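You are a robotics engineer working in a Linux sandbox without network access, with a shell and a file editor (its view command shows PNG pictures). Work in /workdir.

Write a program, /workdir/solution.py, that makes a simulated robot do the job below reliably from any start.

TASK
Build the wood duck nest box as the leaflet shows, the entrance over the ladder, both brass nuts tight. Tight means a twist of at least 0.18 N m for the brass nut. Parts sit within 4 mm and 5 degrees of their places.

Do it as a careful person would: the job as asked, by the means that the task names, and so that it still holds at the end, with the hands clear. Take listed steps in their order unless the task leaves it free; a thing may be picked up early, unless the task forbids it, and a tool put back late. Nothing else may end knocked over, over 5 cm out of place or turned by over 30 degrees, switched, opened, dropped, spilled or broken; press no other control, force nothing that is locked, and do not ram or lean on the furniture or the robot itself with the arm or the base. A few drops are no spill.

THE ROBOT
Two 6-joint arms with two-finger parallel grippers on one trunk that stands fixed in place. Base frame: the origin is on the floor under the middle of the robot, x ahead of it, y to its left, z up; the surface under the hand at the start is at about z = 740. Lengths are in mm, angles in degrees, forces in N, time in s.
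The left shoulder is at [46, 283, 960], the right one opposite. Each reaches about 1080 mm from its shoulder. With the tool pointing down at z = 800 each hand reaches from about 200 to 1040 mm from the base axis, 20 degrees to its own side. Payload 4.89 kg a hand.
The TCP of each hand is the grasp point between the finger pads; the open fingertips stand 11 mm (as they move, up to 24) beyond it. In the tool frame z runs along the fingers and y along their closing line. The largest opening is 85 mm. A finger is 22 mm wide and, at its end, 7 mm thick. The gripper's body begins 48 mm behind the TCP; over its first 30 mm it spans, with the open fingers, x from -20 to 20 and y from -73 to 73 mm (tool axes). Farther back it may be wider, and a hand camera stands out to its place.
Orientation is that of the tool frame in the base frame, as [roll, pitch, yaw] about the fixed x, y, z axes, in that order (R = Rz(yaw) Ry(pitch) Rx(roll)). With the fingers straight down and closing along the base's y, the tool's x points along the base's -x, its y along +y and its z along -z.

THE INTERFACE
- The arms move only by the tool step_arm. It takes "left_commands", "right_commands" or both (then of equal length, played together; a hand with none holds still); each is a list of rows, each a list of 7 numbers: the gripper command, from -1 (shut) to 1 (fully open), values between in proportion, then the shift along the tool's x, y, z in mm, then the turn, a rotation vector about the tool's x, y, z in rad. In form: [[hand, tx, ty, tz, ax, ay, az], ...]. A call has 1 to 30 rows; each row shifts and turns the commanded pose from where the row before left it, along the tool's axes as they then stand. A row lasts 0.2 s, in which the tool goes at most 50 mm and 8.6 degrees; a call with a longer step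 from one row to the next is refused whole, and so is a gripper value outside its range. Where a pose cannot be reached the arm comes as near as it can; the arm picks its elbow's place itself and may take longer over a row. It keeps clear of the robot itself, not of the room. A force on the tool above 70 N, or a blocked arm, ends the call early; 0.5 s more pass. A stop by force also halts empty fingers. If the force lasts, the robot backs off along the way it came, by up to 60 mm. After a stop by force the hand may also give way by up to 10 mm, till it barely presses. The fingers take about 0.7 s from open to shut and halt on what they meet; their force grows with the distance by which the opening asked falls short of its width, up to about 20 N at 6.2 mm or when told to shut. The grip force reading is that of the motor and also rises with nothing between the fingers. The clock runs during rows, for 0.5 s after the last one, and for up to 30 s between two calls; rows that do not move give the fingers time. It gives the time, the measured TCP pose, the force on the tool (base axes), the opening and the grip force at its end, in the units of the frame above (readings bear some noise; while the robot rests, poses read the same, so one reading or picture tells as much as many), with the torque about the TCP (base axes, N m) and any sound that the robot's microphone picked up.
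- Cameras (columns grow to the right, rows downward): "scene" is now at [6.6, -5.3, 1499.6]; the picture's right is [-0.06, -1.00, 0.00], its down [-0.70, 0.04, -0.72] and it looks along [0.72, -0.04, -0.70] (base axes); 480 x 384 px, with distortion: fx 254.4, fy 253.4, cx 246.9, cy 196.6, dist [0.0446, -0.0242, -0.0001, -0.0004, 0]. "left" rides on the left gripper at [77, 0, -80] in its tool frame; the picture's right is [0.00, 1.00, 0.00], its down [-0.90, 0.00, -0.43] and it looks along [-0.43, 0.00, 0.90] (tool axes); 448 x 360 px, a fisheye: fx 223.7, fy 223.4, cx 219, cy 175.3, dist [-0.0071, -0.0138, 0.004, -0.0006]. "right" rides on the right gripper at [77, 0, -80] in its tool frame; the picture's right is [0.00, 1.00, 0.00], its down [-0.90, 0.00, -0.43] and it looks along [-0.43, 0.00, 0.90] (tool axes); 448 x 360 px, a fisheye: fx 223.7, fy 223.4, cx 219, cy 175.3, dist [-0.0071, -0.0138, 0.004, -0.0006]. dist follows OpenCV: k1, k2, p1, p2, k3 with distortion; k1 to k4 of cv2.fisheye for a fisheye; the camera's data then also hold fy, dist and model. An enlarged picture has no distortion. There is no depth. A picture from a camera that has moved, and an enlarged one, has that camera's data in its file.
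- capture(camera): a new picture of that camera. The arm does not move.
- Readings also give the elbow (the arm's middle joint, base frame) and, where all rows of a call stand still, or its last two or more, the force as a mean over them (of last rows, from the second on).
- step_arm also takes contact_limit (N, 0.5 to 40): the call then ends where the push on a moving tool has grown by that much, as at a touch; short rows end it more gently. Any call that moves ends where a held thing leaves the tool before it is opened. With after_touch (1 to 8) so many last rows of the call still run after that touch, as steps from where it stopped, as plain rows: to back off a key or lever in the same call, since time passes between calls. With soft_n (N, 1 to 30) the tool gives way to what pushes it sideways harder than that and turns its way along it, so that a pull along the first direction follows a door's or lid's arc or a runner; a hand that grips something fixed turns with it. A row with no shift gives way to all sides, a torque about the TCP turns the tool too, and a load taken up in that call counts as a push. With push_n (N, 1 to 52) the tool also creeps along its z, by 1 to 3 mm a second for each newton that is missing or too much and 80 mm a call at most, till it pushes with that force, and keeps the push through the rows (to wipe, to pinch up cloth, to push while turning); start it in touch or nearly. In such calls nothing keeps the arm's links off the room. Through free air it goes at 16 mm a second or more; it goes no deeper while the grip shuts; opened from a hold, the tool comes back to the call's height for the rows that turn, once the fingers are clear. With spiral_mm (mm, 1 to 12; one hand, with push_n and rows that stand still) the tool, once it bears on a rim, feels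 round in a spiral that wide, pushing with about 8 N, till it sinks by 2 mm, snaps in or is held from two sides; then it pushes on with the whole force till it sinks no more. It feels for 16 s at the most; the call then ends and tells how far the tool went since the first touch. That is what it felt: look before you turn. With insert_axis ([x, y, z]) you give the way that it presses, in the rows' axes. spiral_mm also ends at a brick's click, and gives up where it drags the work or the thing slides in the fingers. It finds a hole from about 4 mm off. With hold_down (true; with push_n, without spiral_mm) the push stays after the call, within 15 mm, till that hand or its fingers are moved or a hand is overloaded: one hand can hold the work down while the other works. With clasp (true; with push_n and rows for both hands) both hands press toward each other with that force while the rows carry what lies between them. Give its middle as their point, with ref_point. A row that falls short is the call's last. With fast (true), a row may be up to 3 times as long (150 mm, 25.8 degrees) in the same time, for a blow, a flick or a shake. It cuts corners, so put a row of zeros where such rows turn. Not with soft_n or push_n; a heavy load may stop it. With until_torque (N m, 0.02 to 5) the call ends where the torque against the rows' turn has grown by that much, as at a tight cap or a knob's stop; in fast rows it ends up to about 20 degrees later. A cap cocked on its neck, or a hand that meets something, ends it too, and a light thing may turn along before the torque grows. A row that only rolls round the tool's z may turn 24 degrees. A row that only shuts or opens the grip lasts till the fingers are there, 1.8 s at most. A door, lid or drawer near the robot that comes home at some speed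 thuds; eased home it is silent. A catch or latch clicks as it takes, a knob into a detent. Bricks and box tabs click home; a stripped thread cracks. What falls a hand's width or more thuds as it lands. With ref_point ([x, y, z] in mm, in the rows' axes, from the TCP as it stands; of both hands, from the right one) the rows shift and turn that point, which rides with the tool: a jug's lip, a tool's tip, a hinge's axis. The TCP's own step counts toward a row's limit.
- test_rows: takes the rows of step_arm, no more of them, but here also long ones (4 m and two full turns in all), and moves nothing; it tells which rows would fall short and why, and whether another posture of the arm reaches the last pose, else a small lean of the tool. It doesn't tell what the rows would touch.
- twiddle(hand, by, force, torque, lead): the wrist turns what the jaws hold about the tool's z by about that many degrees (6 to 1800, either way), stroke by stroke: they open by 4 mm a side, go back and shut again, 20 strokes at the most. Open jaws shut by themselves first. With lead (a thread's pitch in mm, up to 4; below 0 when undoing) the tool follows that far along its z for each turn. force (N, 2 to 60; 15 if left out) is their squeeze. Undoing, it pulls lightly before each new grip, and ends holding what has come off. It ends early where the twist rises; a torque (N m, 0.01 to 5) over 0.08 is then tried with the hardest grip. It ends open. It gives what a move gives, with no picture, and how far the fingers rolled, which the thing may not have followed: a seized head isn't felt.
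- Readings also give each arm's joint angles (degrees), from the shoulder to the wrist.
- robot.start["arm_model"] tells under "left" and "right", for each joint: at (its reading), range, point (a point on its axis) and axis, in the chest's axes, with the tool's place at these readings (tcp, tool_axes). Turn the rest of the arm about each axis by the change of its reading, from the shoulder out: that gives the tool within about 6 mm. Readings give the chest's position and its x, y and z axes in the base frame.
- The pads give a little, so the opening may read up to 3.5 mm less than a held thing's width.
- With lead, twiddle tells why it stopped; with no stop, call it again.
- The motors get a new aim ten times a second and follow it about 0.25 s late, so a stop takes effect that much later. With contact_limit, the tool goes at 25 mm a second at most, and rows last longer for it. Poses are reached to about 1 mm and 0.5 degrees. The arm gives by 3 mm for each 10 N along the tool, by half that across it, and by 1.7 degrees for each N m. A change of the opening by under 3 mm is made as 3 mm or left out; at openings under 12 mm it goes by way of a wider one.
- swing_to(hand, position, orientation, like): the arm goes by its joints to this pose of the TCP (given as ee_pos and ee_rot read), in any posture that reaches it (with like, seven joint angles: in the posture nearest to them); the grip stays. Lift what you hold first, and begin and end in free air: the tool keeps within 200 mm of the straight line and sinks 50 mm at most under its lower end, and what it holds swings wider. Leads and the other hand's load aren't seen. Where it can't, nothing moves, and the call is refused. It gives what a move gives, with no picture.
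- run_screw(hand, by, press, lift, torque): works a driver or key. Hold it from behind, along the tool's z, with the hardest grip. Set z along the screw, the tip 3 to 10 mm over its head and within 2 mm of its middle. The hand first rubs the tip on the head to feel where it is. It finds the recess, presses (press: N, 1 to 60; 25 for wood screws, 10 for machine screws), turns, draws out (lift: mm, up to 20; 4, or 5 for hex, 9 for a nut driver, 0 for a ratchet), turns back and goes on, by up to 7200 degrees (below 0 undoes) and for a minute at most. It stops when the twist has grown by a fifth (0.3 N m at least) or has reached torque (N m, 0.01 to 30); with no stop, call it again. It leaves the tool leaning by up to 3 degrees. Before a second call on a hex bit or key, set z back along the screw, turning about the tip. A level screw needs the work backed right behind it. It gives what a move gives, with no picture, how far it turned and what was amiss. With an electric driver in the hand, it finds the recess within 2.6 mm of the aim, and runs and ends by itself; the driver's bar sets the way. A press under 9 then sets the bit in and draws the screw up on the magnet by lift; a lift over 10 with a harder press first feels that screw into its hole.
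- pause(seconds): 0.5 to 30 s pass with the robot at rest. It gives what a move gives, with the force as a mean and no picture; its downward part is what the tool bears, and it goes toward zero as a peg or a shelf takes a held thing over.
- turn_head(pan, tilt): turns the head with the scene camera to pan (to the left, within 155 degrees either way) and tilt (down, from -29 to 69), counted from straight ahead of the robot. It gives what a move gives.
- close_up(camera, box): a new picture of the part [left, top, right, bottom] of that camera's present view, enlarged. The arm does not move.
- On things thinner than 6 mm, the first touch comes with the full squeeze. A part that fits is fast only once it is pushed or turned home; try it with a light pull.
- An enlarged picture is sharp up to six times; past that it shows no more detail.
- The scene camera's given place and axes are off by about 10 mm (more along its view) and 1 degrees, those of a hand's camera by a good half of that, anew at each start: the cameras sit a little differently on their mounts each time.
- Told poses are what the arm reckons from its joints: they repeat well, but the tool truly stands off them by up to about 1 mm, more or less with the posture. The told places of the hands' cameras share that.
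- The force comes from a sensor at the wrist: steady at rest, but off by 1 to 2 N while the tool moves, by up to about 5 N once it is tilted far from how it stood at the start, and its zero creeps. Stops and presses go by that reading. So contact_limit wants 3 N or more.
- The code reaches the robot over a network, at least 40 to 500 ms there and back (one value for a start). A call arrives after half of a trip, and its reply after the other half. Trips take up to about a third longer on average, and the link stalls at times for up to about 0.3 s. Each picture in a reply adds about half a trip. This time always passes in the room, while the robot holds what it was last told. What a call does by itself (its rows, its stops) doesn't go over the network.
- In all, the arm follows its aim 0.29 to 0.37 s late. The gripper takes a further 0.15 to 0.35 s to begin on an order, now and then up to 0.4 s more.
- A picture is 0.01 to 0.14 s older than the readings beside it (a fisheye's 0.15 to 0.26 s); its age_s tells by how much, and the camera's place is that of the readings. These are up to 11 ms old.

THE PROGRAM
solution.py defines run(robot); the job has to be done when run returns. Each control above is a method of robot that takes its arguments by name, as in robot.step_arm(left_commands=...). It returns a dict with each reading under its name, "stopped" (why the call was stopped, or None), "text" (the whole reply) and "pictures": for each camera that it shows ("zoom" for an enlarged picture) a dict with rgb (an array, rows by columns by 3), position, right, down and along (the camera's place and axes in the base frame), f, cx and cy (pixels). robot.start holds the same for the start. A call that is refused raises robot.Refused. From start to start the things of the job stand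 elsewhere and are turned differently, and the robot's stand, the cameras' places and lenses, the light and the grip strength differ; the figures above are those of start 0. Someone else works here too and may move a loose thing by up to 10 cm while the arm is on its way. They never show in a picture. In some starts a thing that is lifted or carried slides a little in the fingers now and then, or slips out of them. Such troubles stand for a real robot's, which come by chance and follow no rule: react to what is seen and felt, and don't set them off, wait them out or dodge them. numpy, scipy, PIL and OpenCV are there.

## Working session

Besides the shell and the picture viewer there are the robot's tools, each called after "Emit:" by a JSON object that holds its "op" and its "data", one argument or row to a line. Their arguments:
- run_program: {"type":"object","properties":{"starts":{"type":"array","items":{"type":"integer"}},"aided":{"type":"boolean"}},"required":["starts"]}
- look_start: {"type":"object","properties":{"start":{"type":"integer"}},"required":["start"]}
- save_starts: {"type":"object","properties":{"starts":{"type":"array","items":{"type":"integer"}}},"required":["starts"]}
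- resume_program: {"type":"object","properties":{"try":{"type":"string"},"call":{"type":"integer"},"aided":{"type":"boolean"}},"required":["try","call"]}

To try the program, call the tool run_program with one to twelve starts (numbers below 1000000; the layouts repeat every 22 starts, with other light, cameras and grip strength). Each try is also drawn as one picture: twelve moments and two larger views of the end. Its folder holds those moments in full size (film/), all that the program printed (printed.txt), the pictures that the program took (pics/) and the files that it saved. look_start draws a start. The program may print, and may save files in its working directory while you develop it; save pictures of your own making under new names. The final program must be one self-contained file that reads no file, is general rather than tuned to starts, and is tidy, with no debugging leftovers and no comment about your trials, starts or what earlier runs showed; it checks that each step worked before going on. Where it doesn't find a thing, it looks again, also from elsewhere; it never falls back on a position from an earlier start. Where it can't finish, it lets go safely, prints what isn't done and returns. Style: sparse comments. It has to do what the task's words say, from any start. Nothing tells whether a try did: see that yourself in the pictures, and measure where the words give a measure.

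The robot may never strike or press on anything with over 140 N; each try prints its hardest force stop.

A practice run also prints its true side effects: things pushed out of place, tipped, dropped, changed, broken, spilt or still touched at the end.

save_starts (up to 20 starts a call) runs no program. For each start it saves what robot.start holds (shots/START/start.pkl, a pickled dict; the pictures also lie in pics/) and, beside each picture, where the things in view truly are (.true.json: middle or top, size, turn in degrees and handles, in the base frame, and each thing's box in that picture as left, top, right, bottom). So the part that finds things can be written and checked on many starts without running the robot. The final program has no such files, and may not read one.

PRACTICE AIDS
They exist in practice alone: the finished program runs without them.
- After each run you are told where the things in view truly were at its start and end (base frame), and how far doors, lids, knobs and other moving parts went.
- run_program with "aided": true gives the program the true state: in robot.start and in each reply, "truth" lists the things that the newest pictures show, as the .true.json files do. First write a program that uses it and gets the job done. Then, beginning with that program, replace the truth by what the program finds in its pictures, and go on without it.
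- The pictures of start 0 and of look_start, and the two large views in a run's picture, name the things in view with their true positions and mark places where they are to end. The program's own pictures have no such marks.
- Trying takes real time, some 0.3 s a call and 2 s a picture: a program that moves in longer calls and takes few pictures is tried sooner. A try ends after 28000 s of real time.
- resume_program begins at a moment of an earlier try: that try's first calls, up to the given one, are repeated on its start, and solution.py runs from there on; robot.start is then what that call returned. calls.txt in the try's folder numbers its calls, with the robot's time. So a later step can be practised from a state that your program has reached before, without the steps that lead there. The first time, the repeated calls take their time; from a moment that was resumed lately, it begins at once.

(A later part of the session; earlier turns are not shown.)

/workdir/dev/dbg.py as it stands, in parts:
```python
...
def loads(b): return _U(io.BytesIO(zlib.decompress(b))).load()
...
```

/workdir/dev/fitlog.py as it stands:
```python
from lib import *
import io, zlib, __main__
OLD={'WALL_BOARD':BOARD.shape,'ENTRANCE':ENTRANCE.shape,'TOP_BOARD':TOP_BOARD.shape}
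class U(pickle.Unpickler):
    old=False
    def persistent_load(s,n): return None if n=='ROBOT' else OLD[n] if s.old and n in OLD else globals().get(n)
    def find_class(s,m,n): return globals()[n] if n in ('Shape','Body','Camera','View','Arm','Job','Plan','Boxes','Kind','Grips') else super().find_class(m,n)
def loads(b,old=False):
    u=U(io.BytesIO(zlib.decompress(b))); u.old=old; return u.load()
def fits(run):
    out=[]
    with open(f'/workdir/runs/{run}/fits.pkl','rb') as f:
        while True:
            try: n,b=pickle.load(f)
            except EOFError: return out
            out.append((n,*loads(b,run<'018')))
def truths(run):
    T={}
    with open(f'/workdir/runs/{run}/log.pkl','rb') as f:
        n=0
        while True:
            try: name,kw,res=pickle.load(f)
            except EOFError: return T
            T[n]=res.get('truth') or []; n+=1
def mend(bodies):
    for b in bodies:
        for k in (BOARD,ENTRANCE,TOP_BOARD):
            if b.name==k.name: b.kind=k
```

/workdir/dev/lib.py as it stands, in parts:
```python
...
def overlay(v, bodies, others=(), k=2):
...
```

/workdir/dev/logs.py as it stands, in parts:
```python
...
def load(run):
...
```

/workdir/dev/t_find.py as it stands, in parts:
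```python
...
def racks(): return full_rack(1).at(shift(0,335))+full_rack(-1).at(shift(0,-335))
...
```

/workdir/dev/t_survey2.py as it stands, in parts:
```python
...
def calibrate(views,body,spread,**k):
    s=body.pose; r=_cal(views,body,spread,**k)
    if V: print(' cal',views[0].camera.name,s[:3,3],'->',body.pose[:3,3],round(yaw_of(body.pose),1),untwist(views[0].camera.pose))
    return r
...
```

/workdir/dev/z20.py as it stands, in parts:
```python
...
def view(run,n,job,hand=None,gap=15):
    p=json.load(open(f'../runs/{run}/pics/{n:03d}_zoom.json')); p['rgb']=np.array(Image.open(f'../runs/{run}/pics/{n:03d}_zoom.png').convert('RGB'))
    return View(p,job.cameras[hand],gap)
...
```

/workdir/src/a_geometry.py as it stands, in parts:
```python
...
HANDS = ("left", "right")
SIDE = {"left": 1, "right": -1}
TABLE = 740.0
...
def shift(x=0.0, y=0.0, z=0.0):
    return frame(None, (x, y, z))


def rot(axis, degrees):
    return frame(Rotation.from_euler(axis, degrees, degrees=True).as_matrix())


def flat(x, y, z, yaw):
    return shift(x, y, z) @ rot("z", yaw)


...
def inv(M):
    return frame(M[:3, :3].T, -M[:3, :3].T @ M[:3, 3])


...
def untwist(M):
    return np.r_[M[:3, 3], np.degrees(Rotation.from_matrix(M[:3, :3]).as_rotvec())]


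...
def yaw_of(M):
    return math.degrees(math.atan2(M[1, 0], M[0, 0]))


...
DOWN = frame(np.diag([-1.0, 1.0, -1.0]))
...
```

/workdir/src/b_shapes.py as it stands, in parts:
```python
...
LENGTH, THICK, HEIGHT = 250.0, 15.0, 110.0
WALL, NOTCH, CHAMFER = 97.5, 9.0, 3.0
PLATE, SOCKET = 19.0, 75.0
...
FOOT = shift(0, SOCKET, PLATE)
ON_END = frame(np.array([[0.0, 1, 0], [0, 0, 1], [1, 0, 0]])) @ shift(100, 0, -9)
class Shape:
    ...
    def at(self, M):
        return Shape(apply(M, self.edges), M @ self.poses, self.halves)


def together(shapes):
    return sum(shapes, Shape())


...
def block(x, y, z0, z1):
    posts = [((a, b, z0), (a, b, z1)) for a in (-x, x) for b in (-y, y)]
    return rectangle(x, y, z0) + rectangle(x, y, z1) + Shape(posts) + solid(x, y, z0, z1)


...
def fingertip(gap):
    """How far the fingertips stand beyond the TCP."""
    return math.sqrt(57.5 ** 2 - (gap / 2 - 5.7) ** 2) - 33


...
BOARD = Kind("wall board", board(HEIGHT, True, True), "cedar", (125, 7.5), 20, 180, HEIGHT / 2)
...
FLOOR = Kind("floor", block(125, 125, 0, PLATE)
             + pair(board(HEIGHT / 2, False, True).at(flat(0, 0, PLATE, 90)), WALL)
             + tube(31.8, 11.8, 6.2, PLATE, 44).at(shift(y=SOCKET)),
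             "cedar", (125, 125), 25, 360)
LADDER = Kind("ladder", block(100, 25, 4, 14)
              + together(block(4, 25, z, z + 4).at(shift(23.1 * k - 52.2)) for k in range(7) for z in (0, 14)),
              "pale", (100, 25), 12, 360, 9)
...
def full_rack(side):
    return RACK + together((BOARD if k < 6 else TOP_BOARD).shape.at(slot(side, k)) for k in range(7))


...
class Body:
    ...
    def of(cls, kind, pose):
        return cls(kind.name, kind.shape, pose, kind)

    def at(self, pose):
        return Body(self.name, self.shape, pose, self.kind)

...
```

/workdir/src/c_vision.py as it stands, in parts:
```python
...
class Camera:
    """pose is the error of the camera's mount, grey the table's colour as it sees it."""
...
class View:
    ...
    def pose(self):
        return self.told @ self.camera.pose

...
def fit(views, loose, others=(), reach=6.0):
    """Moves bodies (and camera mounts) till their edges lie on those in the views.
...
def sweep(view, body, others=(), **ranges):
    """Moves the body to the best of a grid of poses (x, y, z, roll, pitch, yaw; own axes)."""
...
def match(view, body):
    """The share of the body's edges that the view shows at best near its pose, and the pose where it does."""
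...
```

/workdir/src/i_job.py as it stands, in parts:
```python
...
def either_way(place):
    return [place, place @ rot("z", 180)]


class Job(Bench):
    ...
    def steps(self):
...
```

View /workdir/dev/v/s1.png

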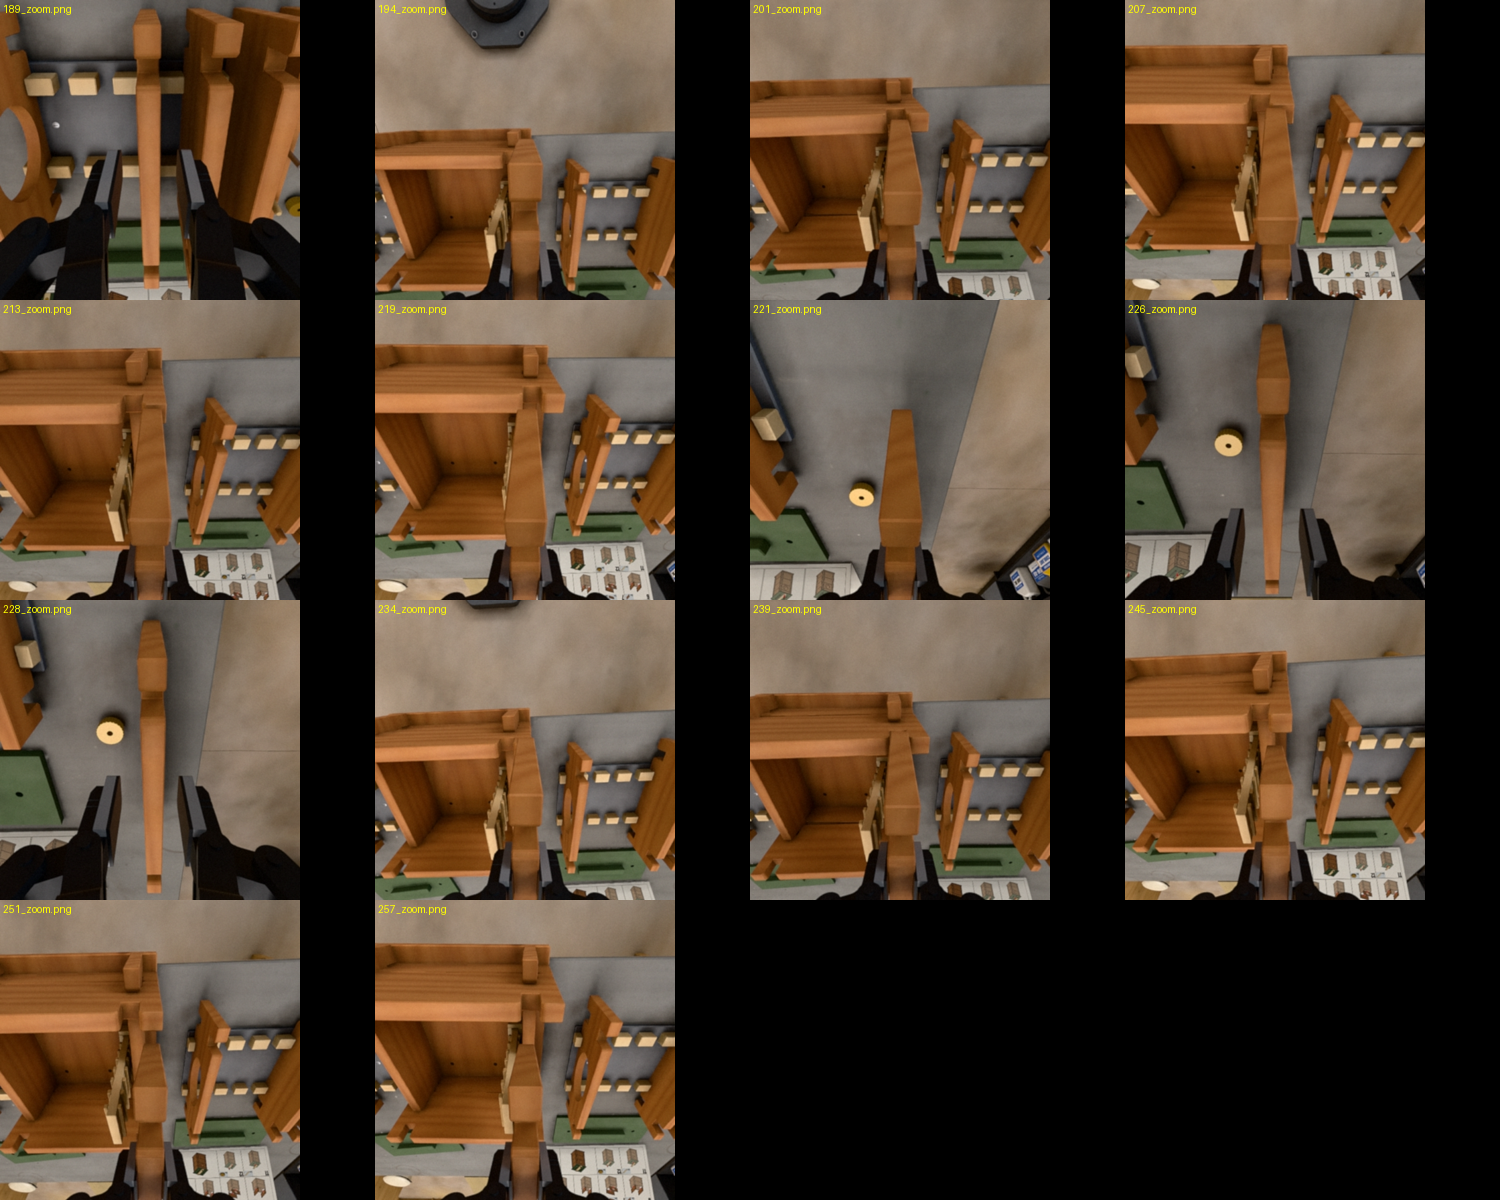

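```bash
cd /workdir/dev; ls ../runs/033_start186/pics | grep png | head -14 | tr '\n' ' '; cat > z30.py <<'E'
from z20 import *
import types
def calib(run,y):
    job=types.SimpleNamespace(cameras={h:Camera(h) for h in HANDS})
    ns=sorted(int(f.split('/')[-1][:3]) for f in glob.glob(f'../runs/{run}/pics/*_zoom.png'))
    for hand,k in (('left',ns[:3]),('right',ns[3:6])):
        rack=Body('rack',full_rack(SIDE[hand]),shift(740,y+SIDE[hand]*335,TABLE))
        print(hand,calibrate([view(run,n,job,hand,85) for n in k],rack,[20,20,0,0,0,1]),rack.pose[:3,3],untwist(job.cameras[hand].pose))
    return job
def built(n):
    s=FLOOR.shape+LADDER.shape.at(FOOT@ON_END); P=[]
    for layer in range(3):
        P+=[shift(0,sd*WALL,PLATE+layer*HEIGHT) for sd in (1,-1)]+[flat(sd*WALL,0,PLATE+(layer+.5)*HEIGHT,90) for sd in (1,-1)]
    return s+together(BOARD.shape.at(p) for p in P[:n]),P[n]
if __name__=='__main__':
    run='033_start186'; job=calib(run,0); ims=[]
    for n,k,hand,gx in ((114,0,'left',-60),(130,1,'right',-11),(144,2,'right',-11),(174,3,'left',-11),(180,3,'left',-11))+tuple((n,4,'left',-55) for n in (194,201,207,213,234,239,278,283,289,294))+((309,5,'right',-11),(335,6,'right',-11),(349,7,'left',-11),(354,7,'left',-11),(360,7,'left',-11),(366,7,'left',-11),(379,8,'left',-11)):
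        v=view(run,n,job,hand); shape,place=built(k)
        b=Body('held',BOARD.shape.at(inv(shift(gx,0,105.5)@DOWN)),v.tool); best=(0,)
        for rg in (dict(x=steps(24,2),z=steps(18,2),pitch=steps(27,3)),):
            b.pose=v.tool; sweep(v,b,**rg); sh=fit([v],{b:[2,.7,2,.6,2,.6]},reach=4)[b][0]
        held=Body.of(BOARD,b.pose@inv(shift(gx,0,105.5)@DOWN))
        box=Body('box',shape,flat(678,0,TABLE,-1)); sweep(v,box,[held],x=steps(12,1.5),y=steps(12,1.5),yaw=steps(4,.7)); s=fit([v],{box:[2,2,0,0,0,.7]},[held],reach=3)[box]
        rel=min((untwist(inv(p)@inv(box.pose)@held.pose) for p in either_way(place)),key=lambda t:abs(t[5]))
        print(n,'box',box.pose[:2,3].round(1),round(yaw_of(box.pose),1),'%.2f'%s[0],'| in hand',untwist(inv(v.tool)@b.pose).round(1),'%.2f'%sh,'| off place',rel.round(1))
        if n in (194,201,234,278,283,349): ims.append(cv2.resize(overlay(v,[box,held],k=1),(500,500)))
    cv2.imwrite('v/a.png',np.vstack([np.hstack(ims[:3]),np.hstack(ims[3:])]))
E
python z30.py
```

```text
000_left.png 000_right.png 000_scene.png 004_scene.png 006_zoom.png 009_zoom.png 011_zoom.png 015_zoom.png 018_zoom.png 020_zoom.png 023_zoom.png 024_zoom.png 025_zoom.png 028_zoom.png left True [739.96 334.19 740.  ] [-1.01 -8.07 -5.1  -0.48 -0.42  0.98]
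right True [ 739.87 -334.48  740.  ] [-4.07 -4.36  6.93  0.66 -0.17 -0.06]
114 box [679.5  -4.1] -0.8 0.65 | in hand [-10.4  -0.2   1.5   0.2  26.6  -0.3] 0.43 | off place [-12.9  21.3  68.9   0.3   5.9   0. ]
130 box [681.7  -1.3] -0.1 0.84 | in hand [0.2 0.1 1.3 0.1 0.1 0. ] 0.85 | off place [ -2.6 -16.6  69.5  -0.1   0.1  -0.9]
144 box [680.9  -0.3] -0.0 0.80 | in hand [-0.2  0.  -0.2 -0.1 -2.3 -0.2] 0.90 | off place [ 4.  20.5 69.7  0.  -2.2 -0.7]
174 box [684.2  -3.3] -1.2 0.63 | in hand [ 0.4 -0.6 12.3 -0.3  3.7 -0.1] 0.71 | off place [-6.6 24.8 58.3  0.5  4.3  0.4]
180 box [683.3  -3. ] -1.8 0.61 | in hand [ 2.2 -0.8 16.1  0.2  6.7  0. ] 0.75 | off place [-14.4  18.   53.9   0.5   6.6   0.2]
194 box [678.8  -3.2] -1.5 0.78 | in hand [  5.2  -0.1 -12.8  -0.   27.1  -0.1] 0.53 | off place [-56.5  18.7  71.   -0.5  27.4   0. ]
201 box [678.2  -3.6] -1.4 0.53 | in hand [-19.8  -0.5   7.2  -0.   23.7  -0.1] 0.50 | off place [17.6 12.7 41.9 -1.2 12.2 -0.1]
207 box [678.   -1.9] -1.1 0.62 | in hand [ 17.8  -0.1 -14.5   0.3  24.4   0. ] 0.64 | off place [-13.6  13.1  58.5  -0.7   4.1   0.1]
213 box [676.   -3.3] -1.5 0.61 | in hand [ 11.8   0.1 -13.9   0.1  27.2   0.2] 0.53 | off place [-14.3  14.5  58.5  -0.7   7.7   0. ]
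234 box [675.1  -4.8] -1.5 0.73 | in hand [  6.6  -0.2 -12.3  -0.   27.5   0.2] 0.48 | off place [-46.9  19.3  68.8   0.1  20.7  -1.2]
239 box [677.9  -3.7] -1.6 0.53 | in hand [-22.2  -0.4   9.2  -0.   23.8  -0.3] 0.51 | off place [ 2.4 13.3 36.8 -1.4 13.1  0.3]
278 box [676.4  -3.6] -2.1 0.74 | in hand [  8.6  -0.2 -10.8  -0.1  27.3   0.1] 0.48 | off place [-48.2  15.3  64.7  -0.   20.6   0.2]
283 box [675.9  -3.4] -2.0 0.78 | in hand [  8.6  -0.2 -11.   -0.   27.2   0. ] 0.54 | off place [-49.8  17.2  69.4  -0.1  20.4  -0.9]
289 box [676.3  -3.5] -2.0 0.72 | in hand [10.1 -0.1 -9.8  0.1 27.5 -0.1] 0.51 | off place [-52.5  18.9  68.5   0.   20.9  -0.5]
294 box [673.1  -2. ] -0.9 0.54 | in hand [ 8.4 -0.3 -9.8  0.1 27.   0. ] 0.47 | off place [-44.4  19.4  70.5   0.4  20.6  -1.5]
309 box [676.7  -1.5] -1.2 0.74 | in hand [ 0.3  0.1  1.  -0.1  0.2  0.1] 0.88 | off place [ -2.8 -18.1  68.9   0.1   0.1  -0.8]
335 box [677.4  -0.6] -0.6 0.74 | in hand [-2.1 -0.   1.1  0.1  6.1 -0.1] 0.95 | off place [ 0.9 18.6 70.5 -0.1 -0.9  0. ]
349 box [676.1  -4.6] -2.7 0.79 | in hand [-0.2 -0.4  9.1  0.2  3.8 -0. ] 0.76 | off place [ -5.  -19.4  62.2  -0.1   3.4   2. ]
354 box [672.4  -1.6] -4.3 0.62 | in hand [-1.9 -1.1 18.4 -0.3  4.1  0.3] 0.57 | off place [-2.3 -9.  46.9  0.8  4.5  3.1]
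360 box [674.2  -4.9] -2.7 0.42 | in hand [-1.6 -0.7 12.2 -0.1  5.  -0. ] 0.76 | off place [ -2.7 -14.1  55.1  -0.    3.3  -0.2]
366 box [671.9  -4.9] -3.4 0.62 | in hand [ 0.2 -0.8 15.7 -0.1  3.2  0.3] 0.69 | off place [ -3.1 -10.6  56.7  -0.1   2.    1.1]
379 box [670.6  -2.7] -3.3 0.61 | in hand [ -4.4  -0.6 -14.6   0.   -3.1  -0.1] 0.76 | off place [ 18.7  17.2  90.3  -0.1 -10.3  -0.2]
```

View /workdir/dev/v/a.png

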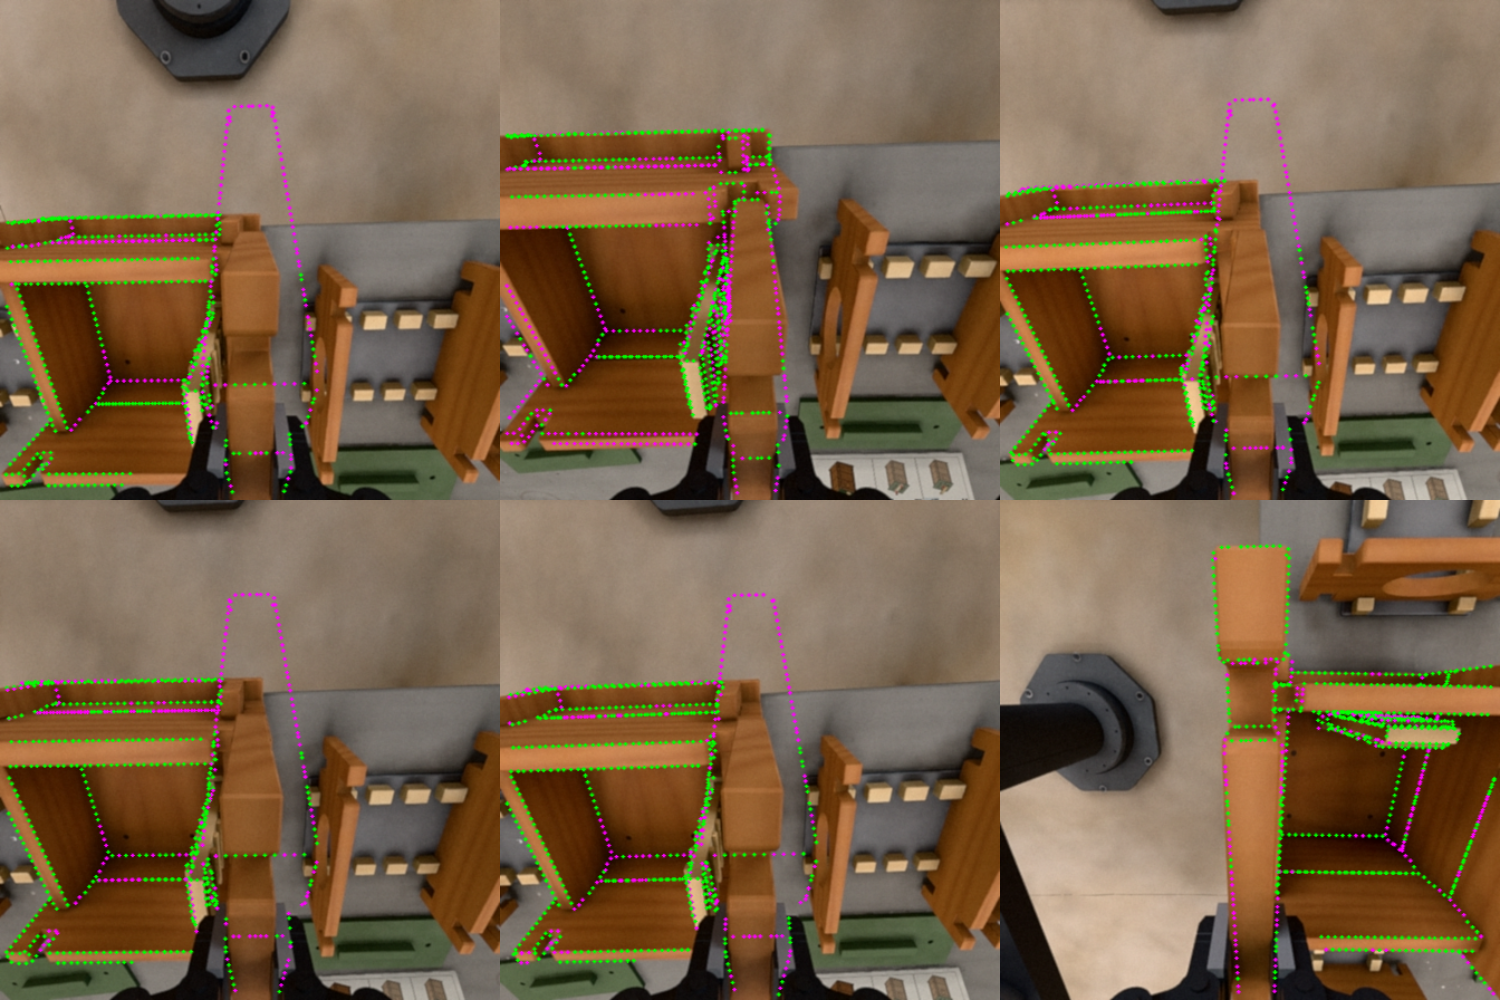

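```bash
cd /workdir/dev; cat > z31.py <<'E'
from z30 import *
run='033_start186'; job=calib(run,0); ims=[]
for n,y in ((154,291),(169,291),(189,335),(344,379),(374,203),(125,-203),(138,-247),(304,-291)):
    hand=HANDS[y<0]; v=view(run,n,job,hand,30); b=Body.of(BOARD,shift(740,y,749)); p=b.pose
    s=fit([v],{b:[3,3,3,1,1,1]},reach=4)[b]; print(n,hand,'rack board',untwist(inv(p)@b.pose).round(1),'%.2f'%s[0])
for n,gx in ((174,-11),(180,-11),(194,-55),(349,-11),(354,-11),(379,-11),(130,-11)):
    hand=HANDS[n==130]; v=view(run,n,job,hand)
    for rg in ({},dict(x=steps(14,2),z=steps(18,2),pitch=steps(12,2))):
        b=Body('held',BOARD.shape.at(inv(shift(gx,0,105.5)@DOWN)),v.tool)
        if rg: sweep(v,b,**rg)
        sh=fit([v],{b:[2,.7,2,.6,2,.6]},reach=4)[b][0]; print(n,untwist(inv(v.tool)@b.pose).round(1),'%.2f'%sh)
        if n in (174,194,349): ims.append(cv2.resize(overlay(v,[b],k=2),(500,500)))
cv2.imwrite('v/a.png',np.vstack([np.hstack(ims[::2]),np.hstack(ims[1::2])]))
E
python z31.py
```

```text
left True [739.96 334.19 740.  ] [-1.01 -8.07 -5.1  -0.48 -0.42  0.98]
right True [ 739.87 -334.48  740.  ] [-4.07 -4.36  6.93  0.66 -0.17 -0.06]
154 left rack board [-0.4 -2.1  1.3  0.1 -0.  -1. ] 0.92
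169 left rack board [-1.  -2.8  1.1 -0.   0.2 -1.5] 0.95
189 left rack board [ 0.6 -3.1  0.5  0.2  0.  -1.2] 0.92
344 left rack board [ 0.  -1.6  0.8  0.3 -0.  -1.1] 0.93
374 left rack board [ 0.2 -1.7  0.9  0.4 -0.1 -1.1] 0.96
125 right rack board [-0.4  0.2  0.2 -0.  -0.1  0.1] 0.87
138 right rack board [-0.1 -0.8  0.8 -0.8 -0.4  0.1] 0.93
304 right rack board [-0.3 -0.1  0.4 -0.1 -0.2  0.1] 0.90
174 [ 0.4 -1.8 -1.2  0.  -1.2  0.6] 0.90
174 [ 0.4 -0.8 10.9 -0.2  3.1 -0.1] 0.76
180 [ 0.1 -1.8  0.2 -0.1 -0.3  0.4] 0.87
180 [ 1.6 -1.9 -2.3  0.  -3.7  0.6] 0.97
194 [ 0.2 -0.9  0.8  0.  -0.1 -0.4] 0.64
194 [ -3.8   0.2 -16.9  -0.1   7.9   0.2] 0.50
349 [-0.9 -1.3 -1.2 -0.1 -1.3  0.5] 0.86
349 [-0.3 -0.4  9.3  0.1  4.   0. ] 0.76
354 [-1.6 -1.7 -0.1 -0.7  0.7 -0.1] 0.89
354 [-2.2 -0.9 17.8 -0.2  2.6  0.2] 0.54
379 [-2.4 -0.9 -1.3 -0.2  0.6 -0.3] 0.68
379 [-4.2 -1.5 -0.9 -0.1  4.5  0.3] 0.82
130 [ 0.3  0.1  0.9  0.1 -0.1  0. ] 0.87
130 [ 0.3  0.1  0.5  0.1 -0.5  0. ] 0.88
```

View /workdir/dev/v/a.png

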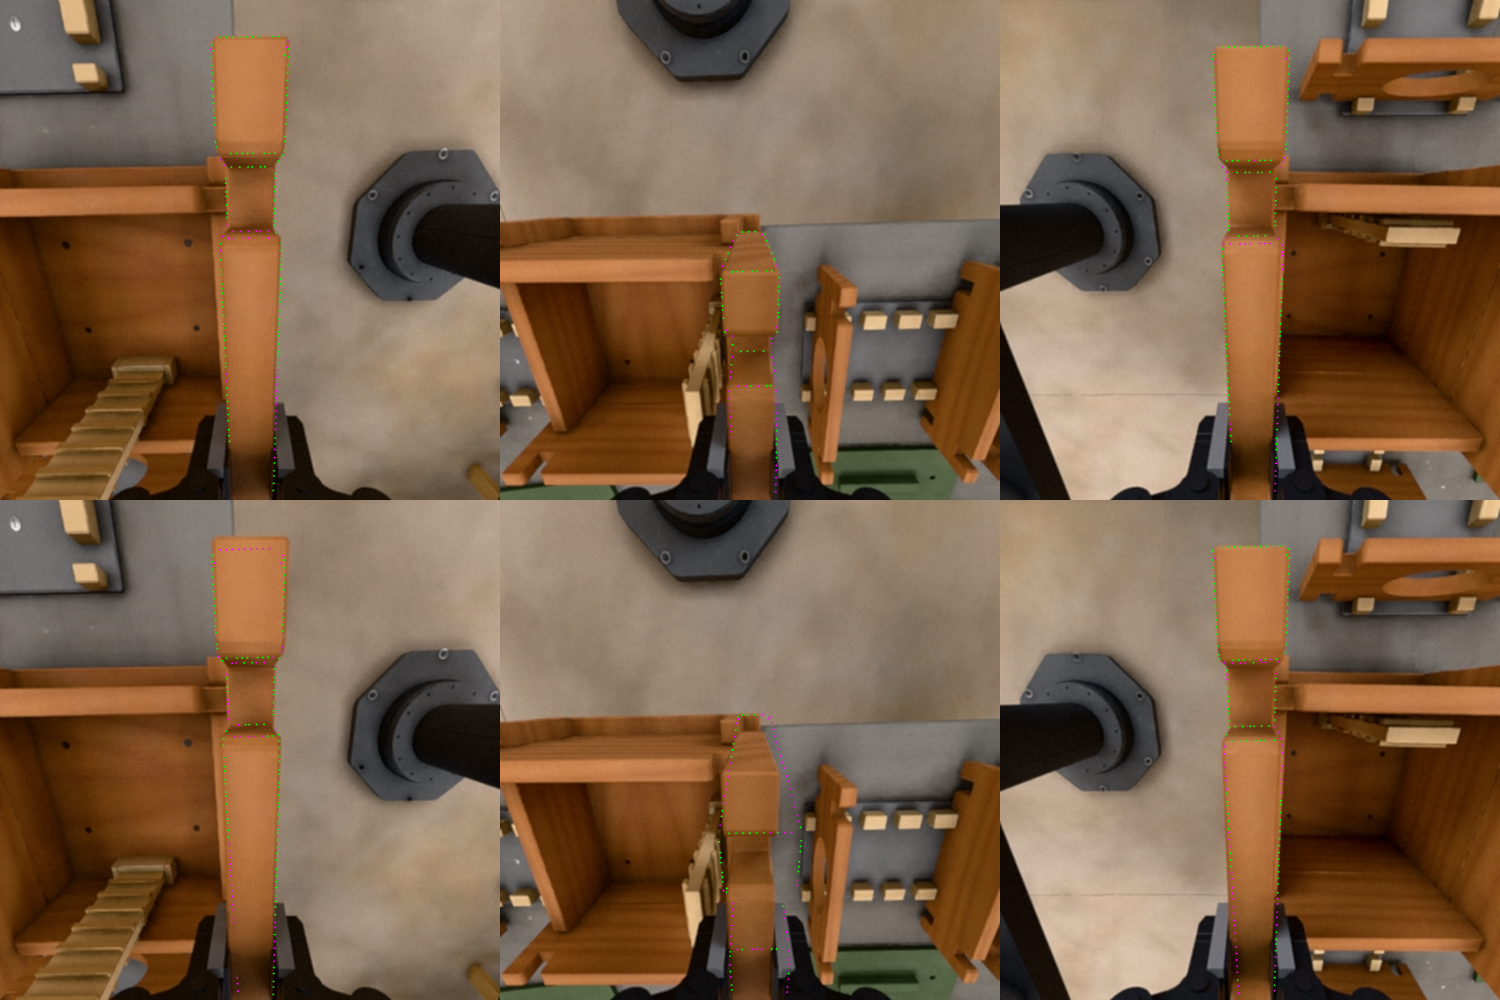

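```bash
cd /workdir/dev; cat > z32.py <<'E'
import os; os.environ['OMP_NUM_THREADS']=os.environ['OPENBLAS_NUM_THREADS']='1'
from z30 import *
rows=[]
for f in sorted(glob.glob('../runs/02[0-9]_*/check1.bin')+glob.glob('../runs/03*/check1.bin')):
    try: job=loads(open(f,'rb').read())[2]
    except Exception as e: continue
    for h in HANDS:
        r=job.racks[h].pose; e=(r[1,3]-SIDE[h]*335+25)%50-25
        rows.append((f.split('/')[2],h,r[0,3]-740,e,yaw_of(r),*untwist(job.cameras[h].pose)))
a=np.array([r[2:] for r in rows]); print(len(a),'mean',a.mean(0),'\nstd',a.std(0))
for r in rows:
    if abs(r[4])>.45 or np.hypot(r[2],r[3])>1.5: print(r[:2],np.round(r[2:],2))
run='033_start186'; job=types.SimpleNamespace(cameras={h:Camera(h) for h in HANDS})
vs=[view(run,n,job,'left',85) for n in (6,9,11)]
rack=Body('rack',full_rack(1),shift(740,335,TABLE))
for v in vs:
    s,p=match(v,rack); print(s,untwist(inv(rack.pose)@p))
print(calibrate(vs,rack,[20,20,0,0,0,1]),untwist(inv(shift(740,335,TABLE))@rack.pose),untwist(job.cameras['left'].pose))
print([fit([v],{rack:[.01]*6},reach=1)[rack] for v in vs])
cv2.imwrite('v/a.png',np.hstack([cv2.resize(overlay(v,[rack]),(600,500)) for v in vs]))
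E
python z32.py
```

```text
162 mean [ 0.09 -0.17 -0.02 -0.11  0.11  0.64 -0.03  0.02 -0.01] 
std [0.64 0.76 0.15 3.26 3.59 7.   0.37 0.35 0.33]
('020_start70', 'left') [ 0.34 -1.49 -0.11  3.17  0.55 -2.84  0.06  0.14  0.23]
('020_start73', 'left') [ 0.65 -1.54  0.21 -0.67  6.15  5.79 -0.71 -0.21 -0.09]
('024_start83', 'left') [-1.54 -0.77 -0.08  2.67 -3.64 -0.55 -0.19  0.22 -0.32]
('024_start88', 'right') [  0.16  -1.81  -0.27   0.87   1.68 -17.65   0.5   -0.04  -0.07]
('024_start92', 'right') [ 1.68 -1.98 -0.62 -0.37 -2.74 -2.09 -0.43 -0.66  1.08]
('024_start93', 'right') [ 0.6  -1.39 -0.09  1.93  7.2   7.59  0.71 -0.08  0.47]
('026_start112', 'left') [-0.74 -1.34 -0.17 -0.71 -4.08 -5.37  0.27 -0.42 -0.16]
('026_start115', 'left') [  1.5   -0.21  -0.3   -0.48 -10.19  13.19  -0.29   0.35  -0.65]
('026_start117', 'right') [-0.85  1.39  0.18  2.71  2.28 -7.5  -0.74 -0.2   0.7 ]
('026_start121', 'left') [ 0.91 -1.29 -0.15  1.89 -2.02 -9.64 -0.4   0.48  0.37]
('027_start129', 'left') [-0.05  1.52 -0.12  0.31 -6.28  1.04  0.23 -0.27  0.08]
('029_start143', 'left') [ 2.07 -1.24 -0.18  2.85 -0.24 -7.95  0.68  0.09  0.02]
('029_start144', 'right') [ 0.33 -2.77 -0.35  1.45  2.73 -2.08 -0.33  0.08  0.06]
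('029_start145', 'left') [ 0.54  1.09  0.46 -1.03  1.97  1.45  0.07 -0.53 -0.87]
('029_start146', 'right') [-1.05 -1.1  -0.12 -1.39  0.14  1.21 -0.19  0.39  0.18]
('032_start170', 'left') [ -0.28   1.54   0.11   2.27   5.62 -10.13   0.1   -0.38  -0.15]
0.8978185993111366 [ 0.84 -5.89 -1.41  0.42 -0.07  0.06]
0.8957564575645757 [ 6.31  2.51 -3.14  0.53  0.46  0.49]
0.8775773195876289 [ 0.73  4.88 -0.5  -0.57  0.15 -0.06]
True [-0.04 -0.81 -0.    0.    0.   -0.9 ] [-1.01 -8.07 -5.1  -0.48 -0.42  0.98]
[(0.8896631823461092, 861), (0.8494031221303948, 1089), (0.8578947368421053, 760)]
```

View /workdir/dev/v/a.png

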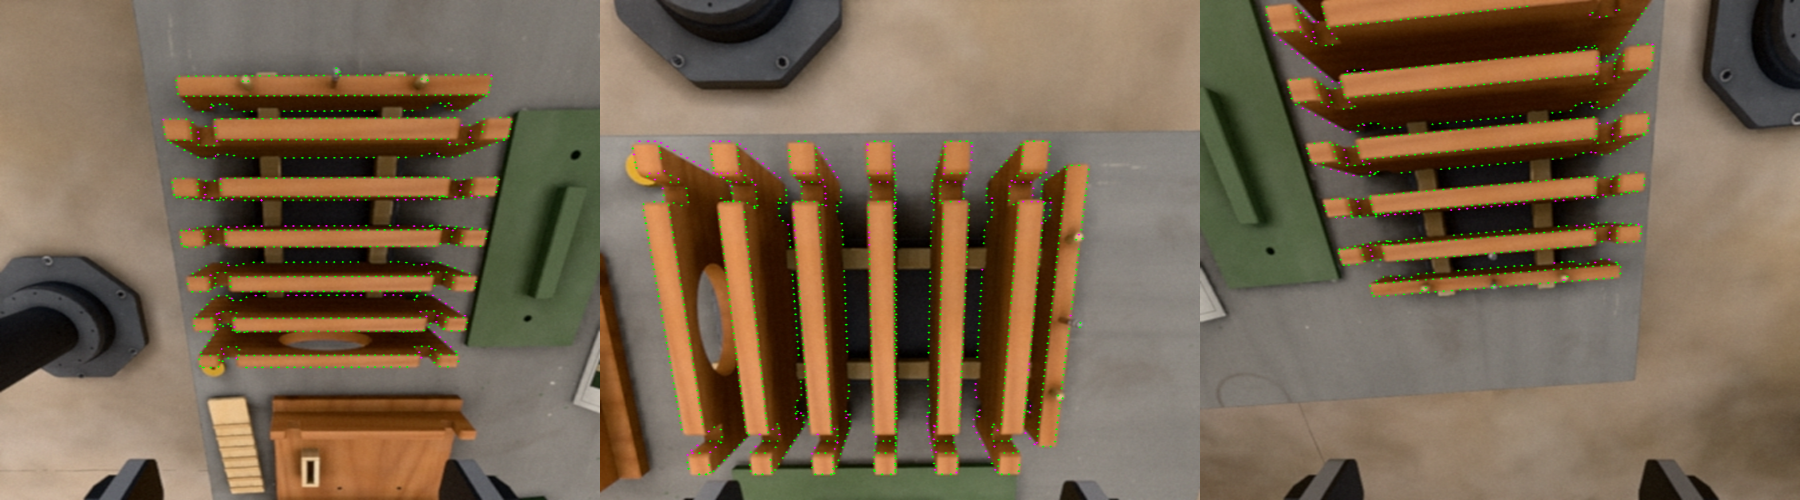

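```bash
cd /workdir/dev; grep -n "^CAMERA" -A2 ../src/*.py; cat > z33.py <<'E'
from z30 import *
ims=[]
for run,n,hand in (('033_start186',6,'left'),('033_start186',15,'right'),('031_start170',7,'left'),('033_start180',None,'left')):
    job=types.SimpleNamespace(cameras={h:Camera(h) for h in HANDS})
    ns=sorted(int(f.split('/')[-1][:3]) for f in glob.glob(f'../runs/{run}/pics/*_zoom.png'))
    v=view(run,n or ns[0],job,hand,85); im=v.rgb[-90:,:,::-1].astype(float)
    ims.append(cv2.resize((255*(im/255)**.55).astype('u1'),None,fx=3,fy=3,interpolation=cv2.INTER_CUBIC))
f=np.array(Image.open('../runs/033_start186/pics/000_left.png').convert('RGB'))[150:,:,::-1]
ims.append(cv2.resize((255*(f/255)**.55).astype('u1'),(ims[0].shape[1],f.shape[0]*3),interpolation=cv2.INTER_CUBIC))
cv2.imwrite('v/a.png',np.vstack(ims[1:]))
E
python z33.py
```

```text
../src/a_geometry.py:94:CAMERA = shift(77, 0, -80) @ rot("y", -25.48) @ rot("z", 90)
../src/a_geometry.py-95-
```

View /workdir/dev/v/a.png

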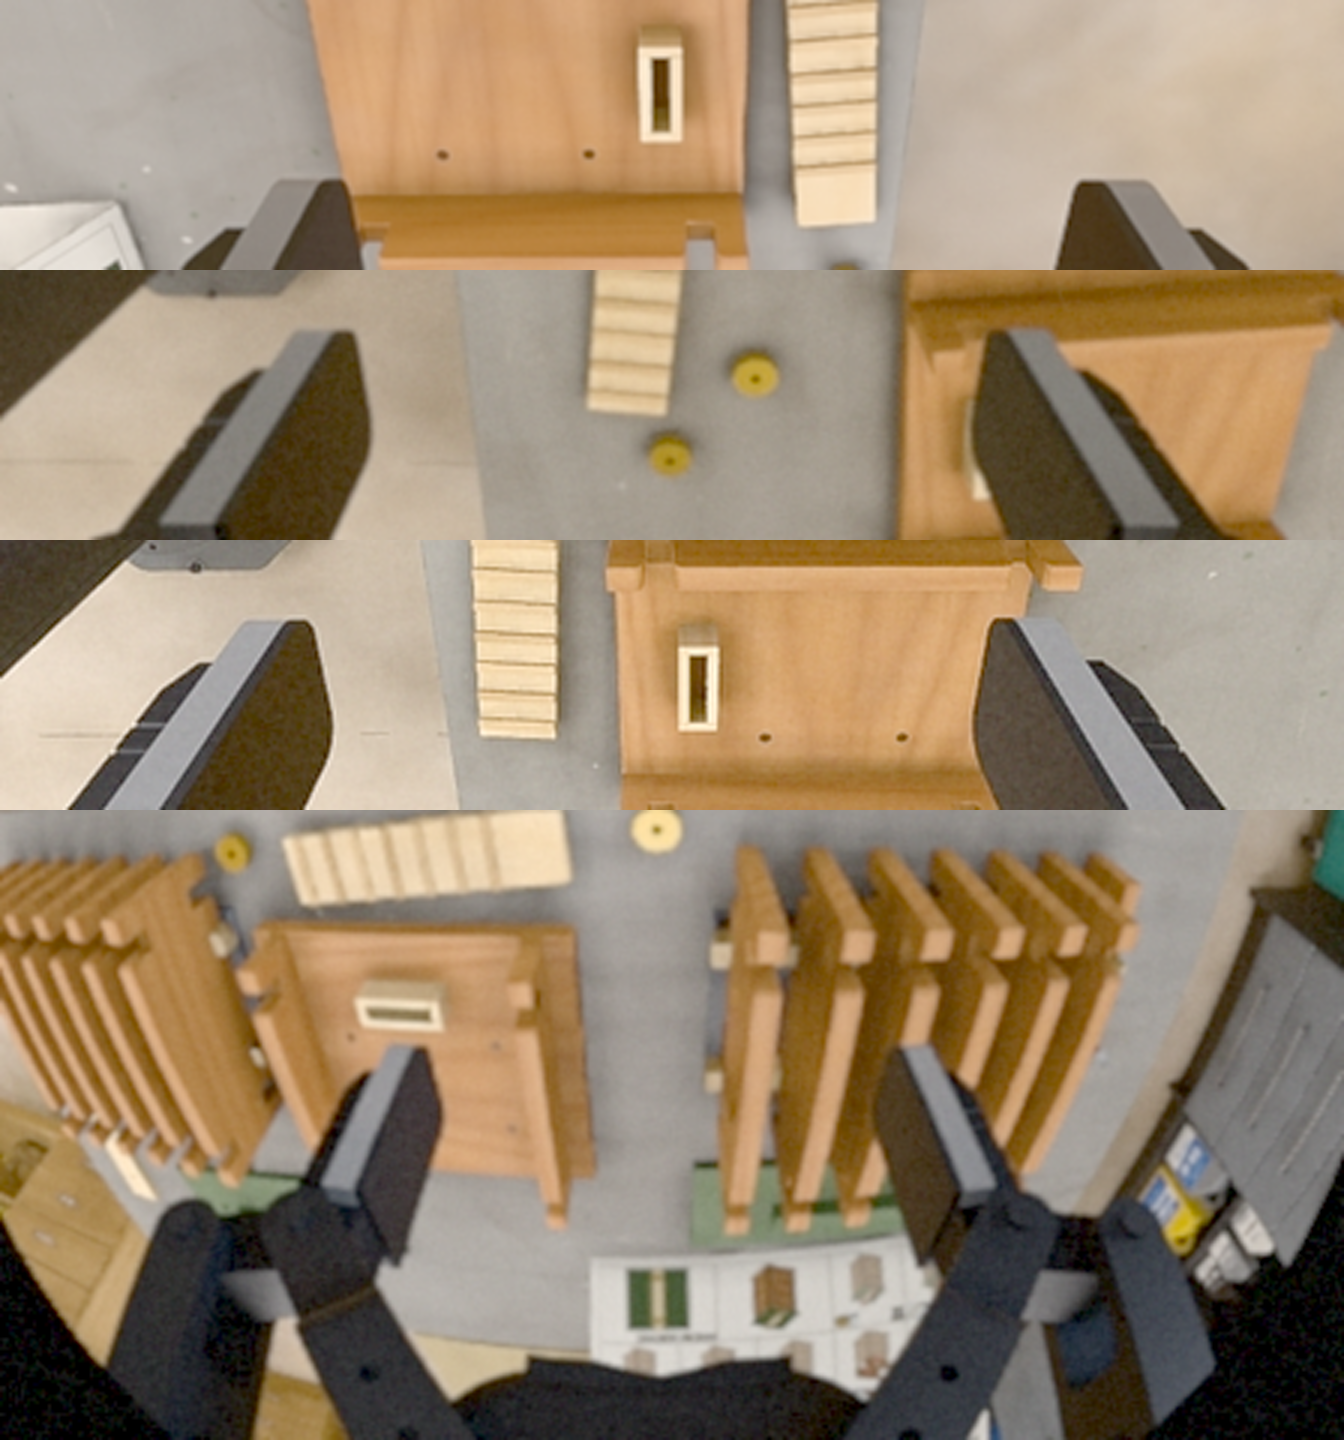

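```bash
cd /workdir/dev; cat ../runs/033_start186/pics/000_left.json; echo; cat > z34.py <<'E'
import os; os.environ['OMP_NUM_THREADS']=os.environ['OPENBLAS_NUM_THREADS']='1'
from z30 import *
def start_view(run,hand,camera):
    p=json.load(open(f'../runs/{run}/pics/000_{hand}.json')); p['rgb']=np.array(Image.open(f'../runs/{run}/pics/000_{hand}.png').convert('RGB'))
    v=View(p,camera); v.own=[]; return v
def pads(gap=85,w=11,t=7.5,L=37.5,dz=0):
    tip=fingertip(gap)+dz; pad=block(w,t/2,tip-L,tip).at(shift(y=gap/2+t/2))
    return pad+pad.at(rot('z',180))
if __name__=='__main__':
  out=[];ims=[]
  for f in sorted(glob.glob('../runs/02[4-9]_*/check1.bin')+glob.glob('../runs/03*/check1.bin')):
    run=f.split('/')[2]; job=loads(open(f,'rb').read())[2]
    for h in HANDS:
        v=start_view(run,h,job.cameras[h]); b=Body('pads',pads(),v.tool)
        sweep(v,b,x=steps(4,1),y=steps(4,1),z=steps(4,1))
        s=fit([v],{b:[3,3,3,1,1,1]},reach=2)[b]
        out.append((*untwist(inv(v.tool)@b.pose),*s,yaw_of(job.racks[h].pose)))
        if len(ims)<3: ims.append(overlay(v,[b],k=6)[1250:1950,700:2000])
  a=np.array(out); print(len(a),a.mean(0),a.std(0),np.corrcoef(a[:,5],a[:,8])[0,1],a[:,6].min())
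  cv2.imwrite('v/a.png',np.vstack(ims[:2]))
E
python z34.py
```

```text
{"position": [464.2, 146.7, 1135.3], "right": [-0.0011, 1.0, -0.0007], "down": [0.9019, 0.0013, 0.432], "along": [0.432, -0.0001, -0.9019], "f": 223.7, "cx": 219.0, "cy": 175.3, "fy": 223.4, "dist": [-0.0071, -0.0138, 0.004, -0.0006], "model": "fisheye", "age_s": 0.222}
138 [ 1.58 -0.22 -1.05 -0.01  0.01 -0.03  0.63 94.5  -0.01] [0.72 0.54 0.61 0.16 0.15 0.19 0.08 7.1  0.15] 0.010057198704289444 0.46
```

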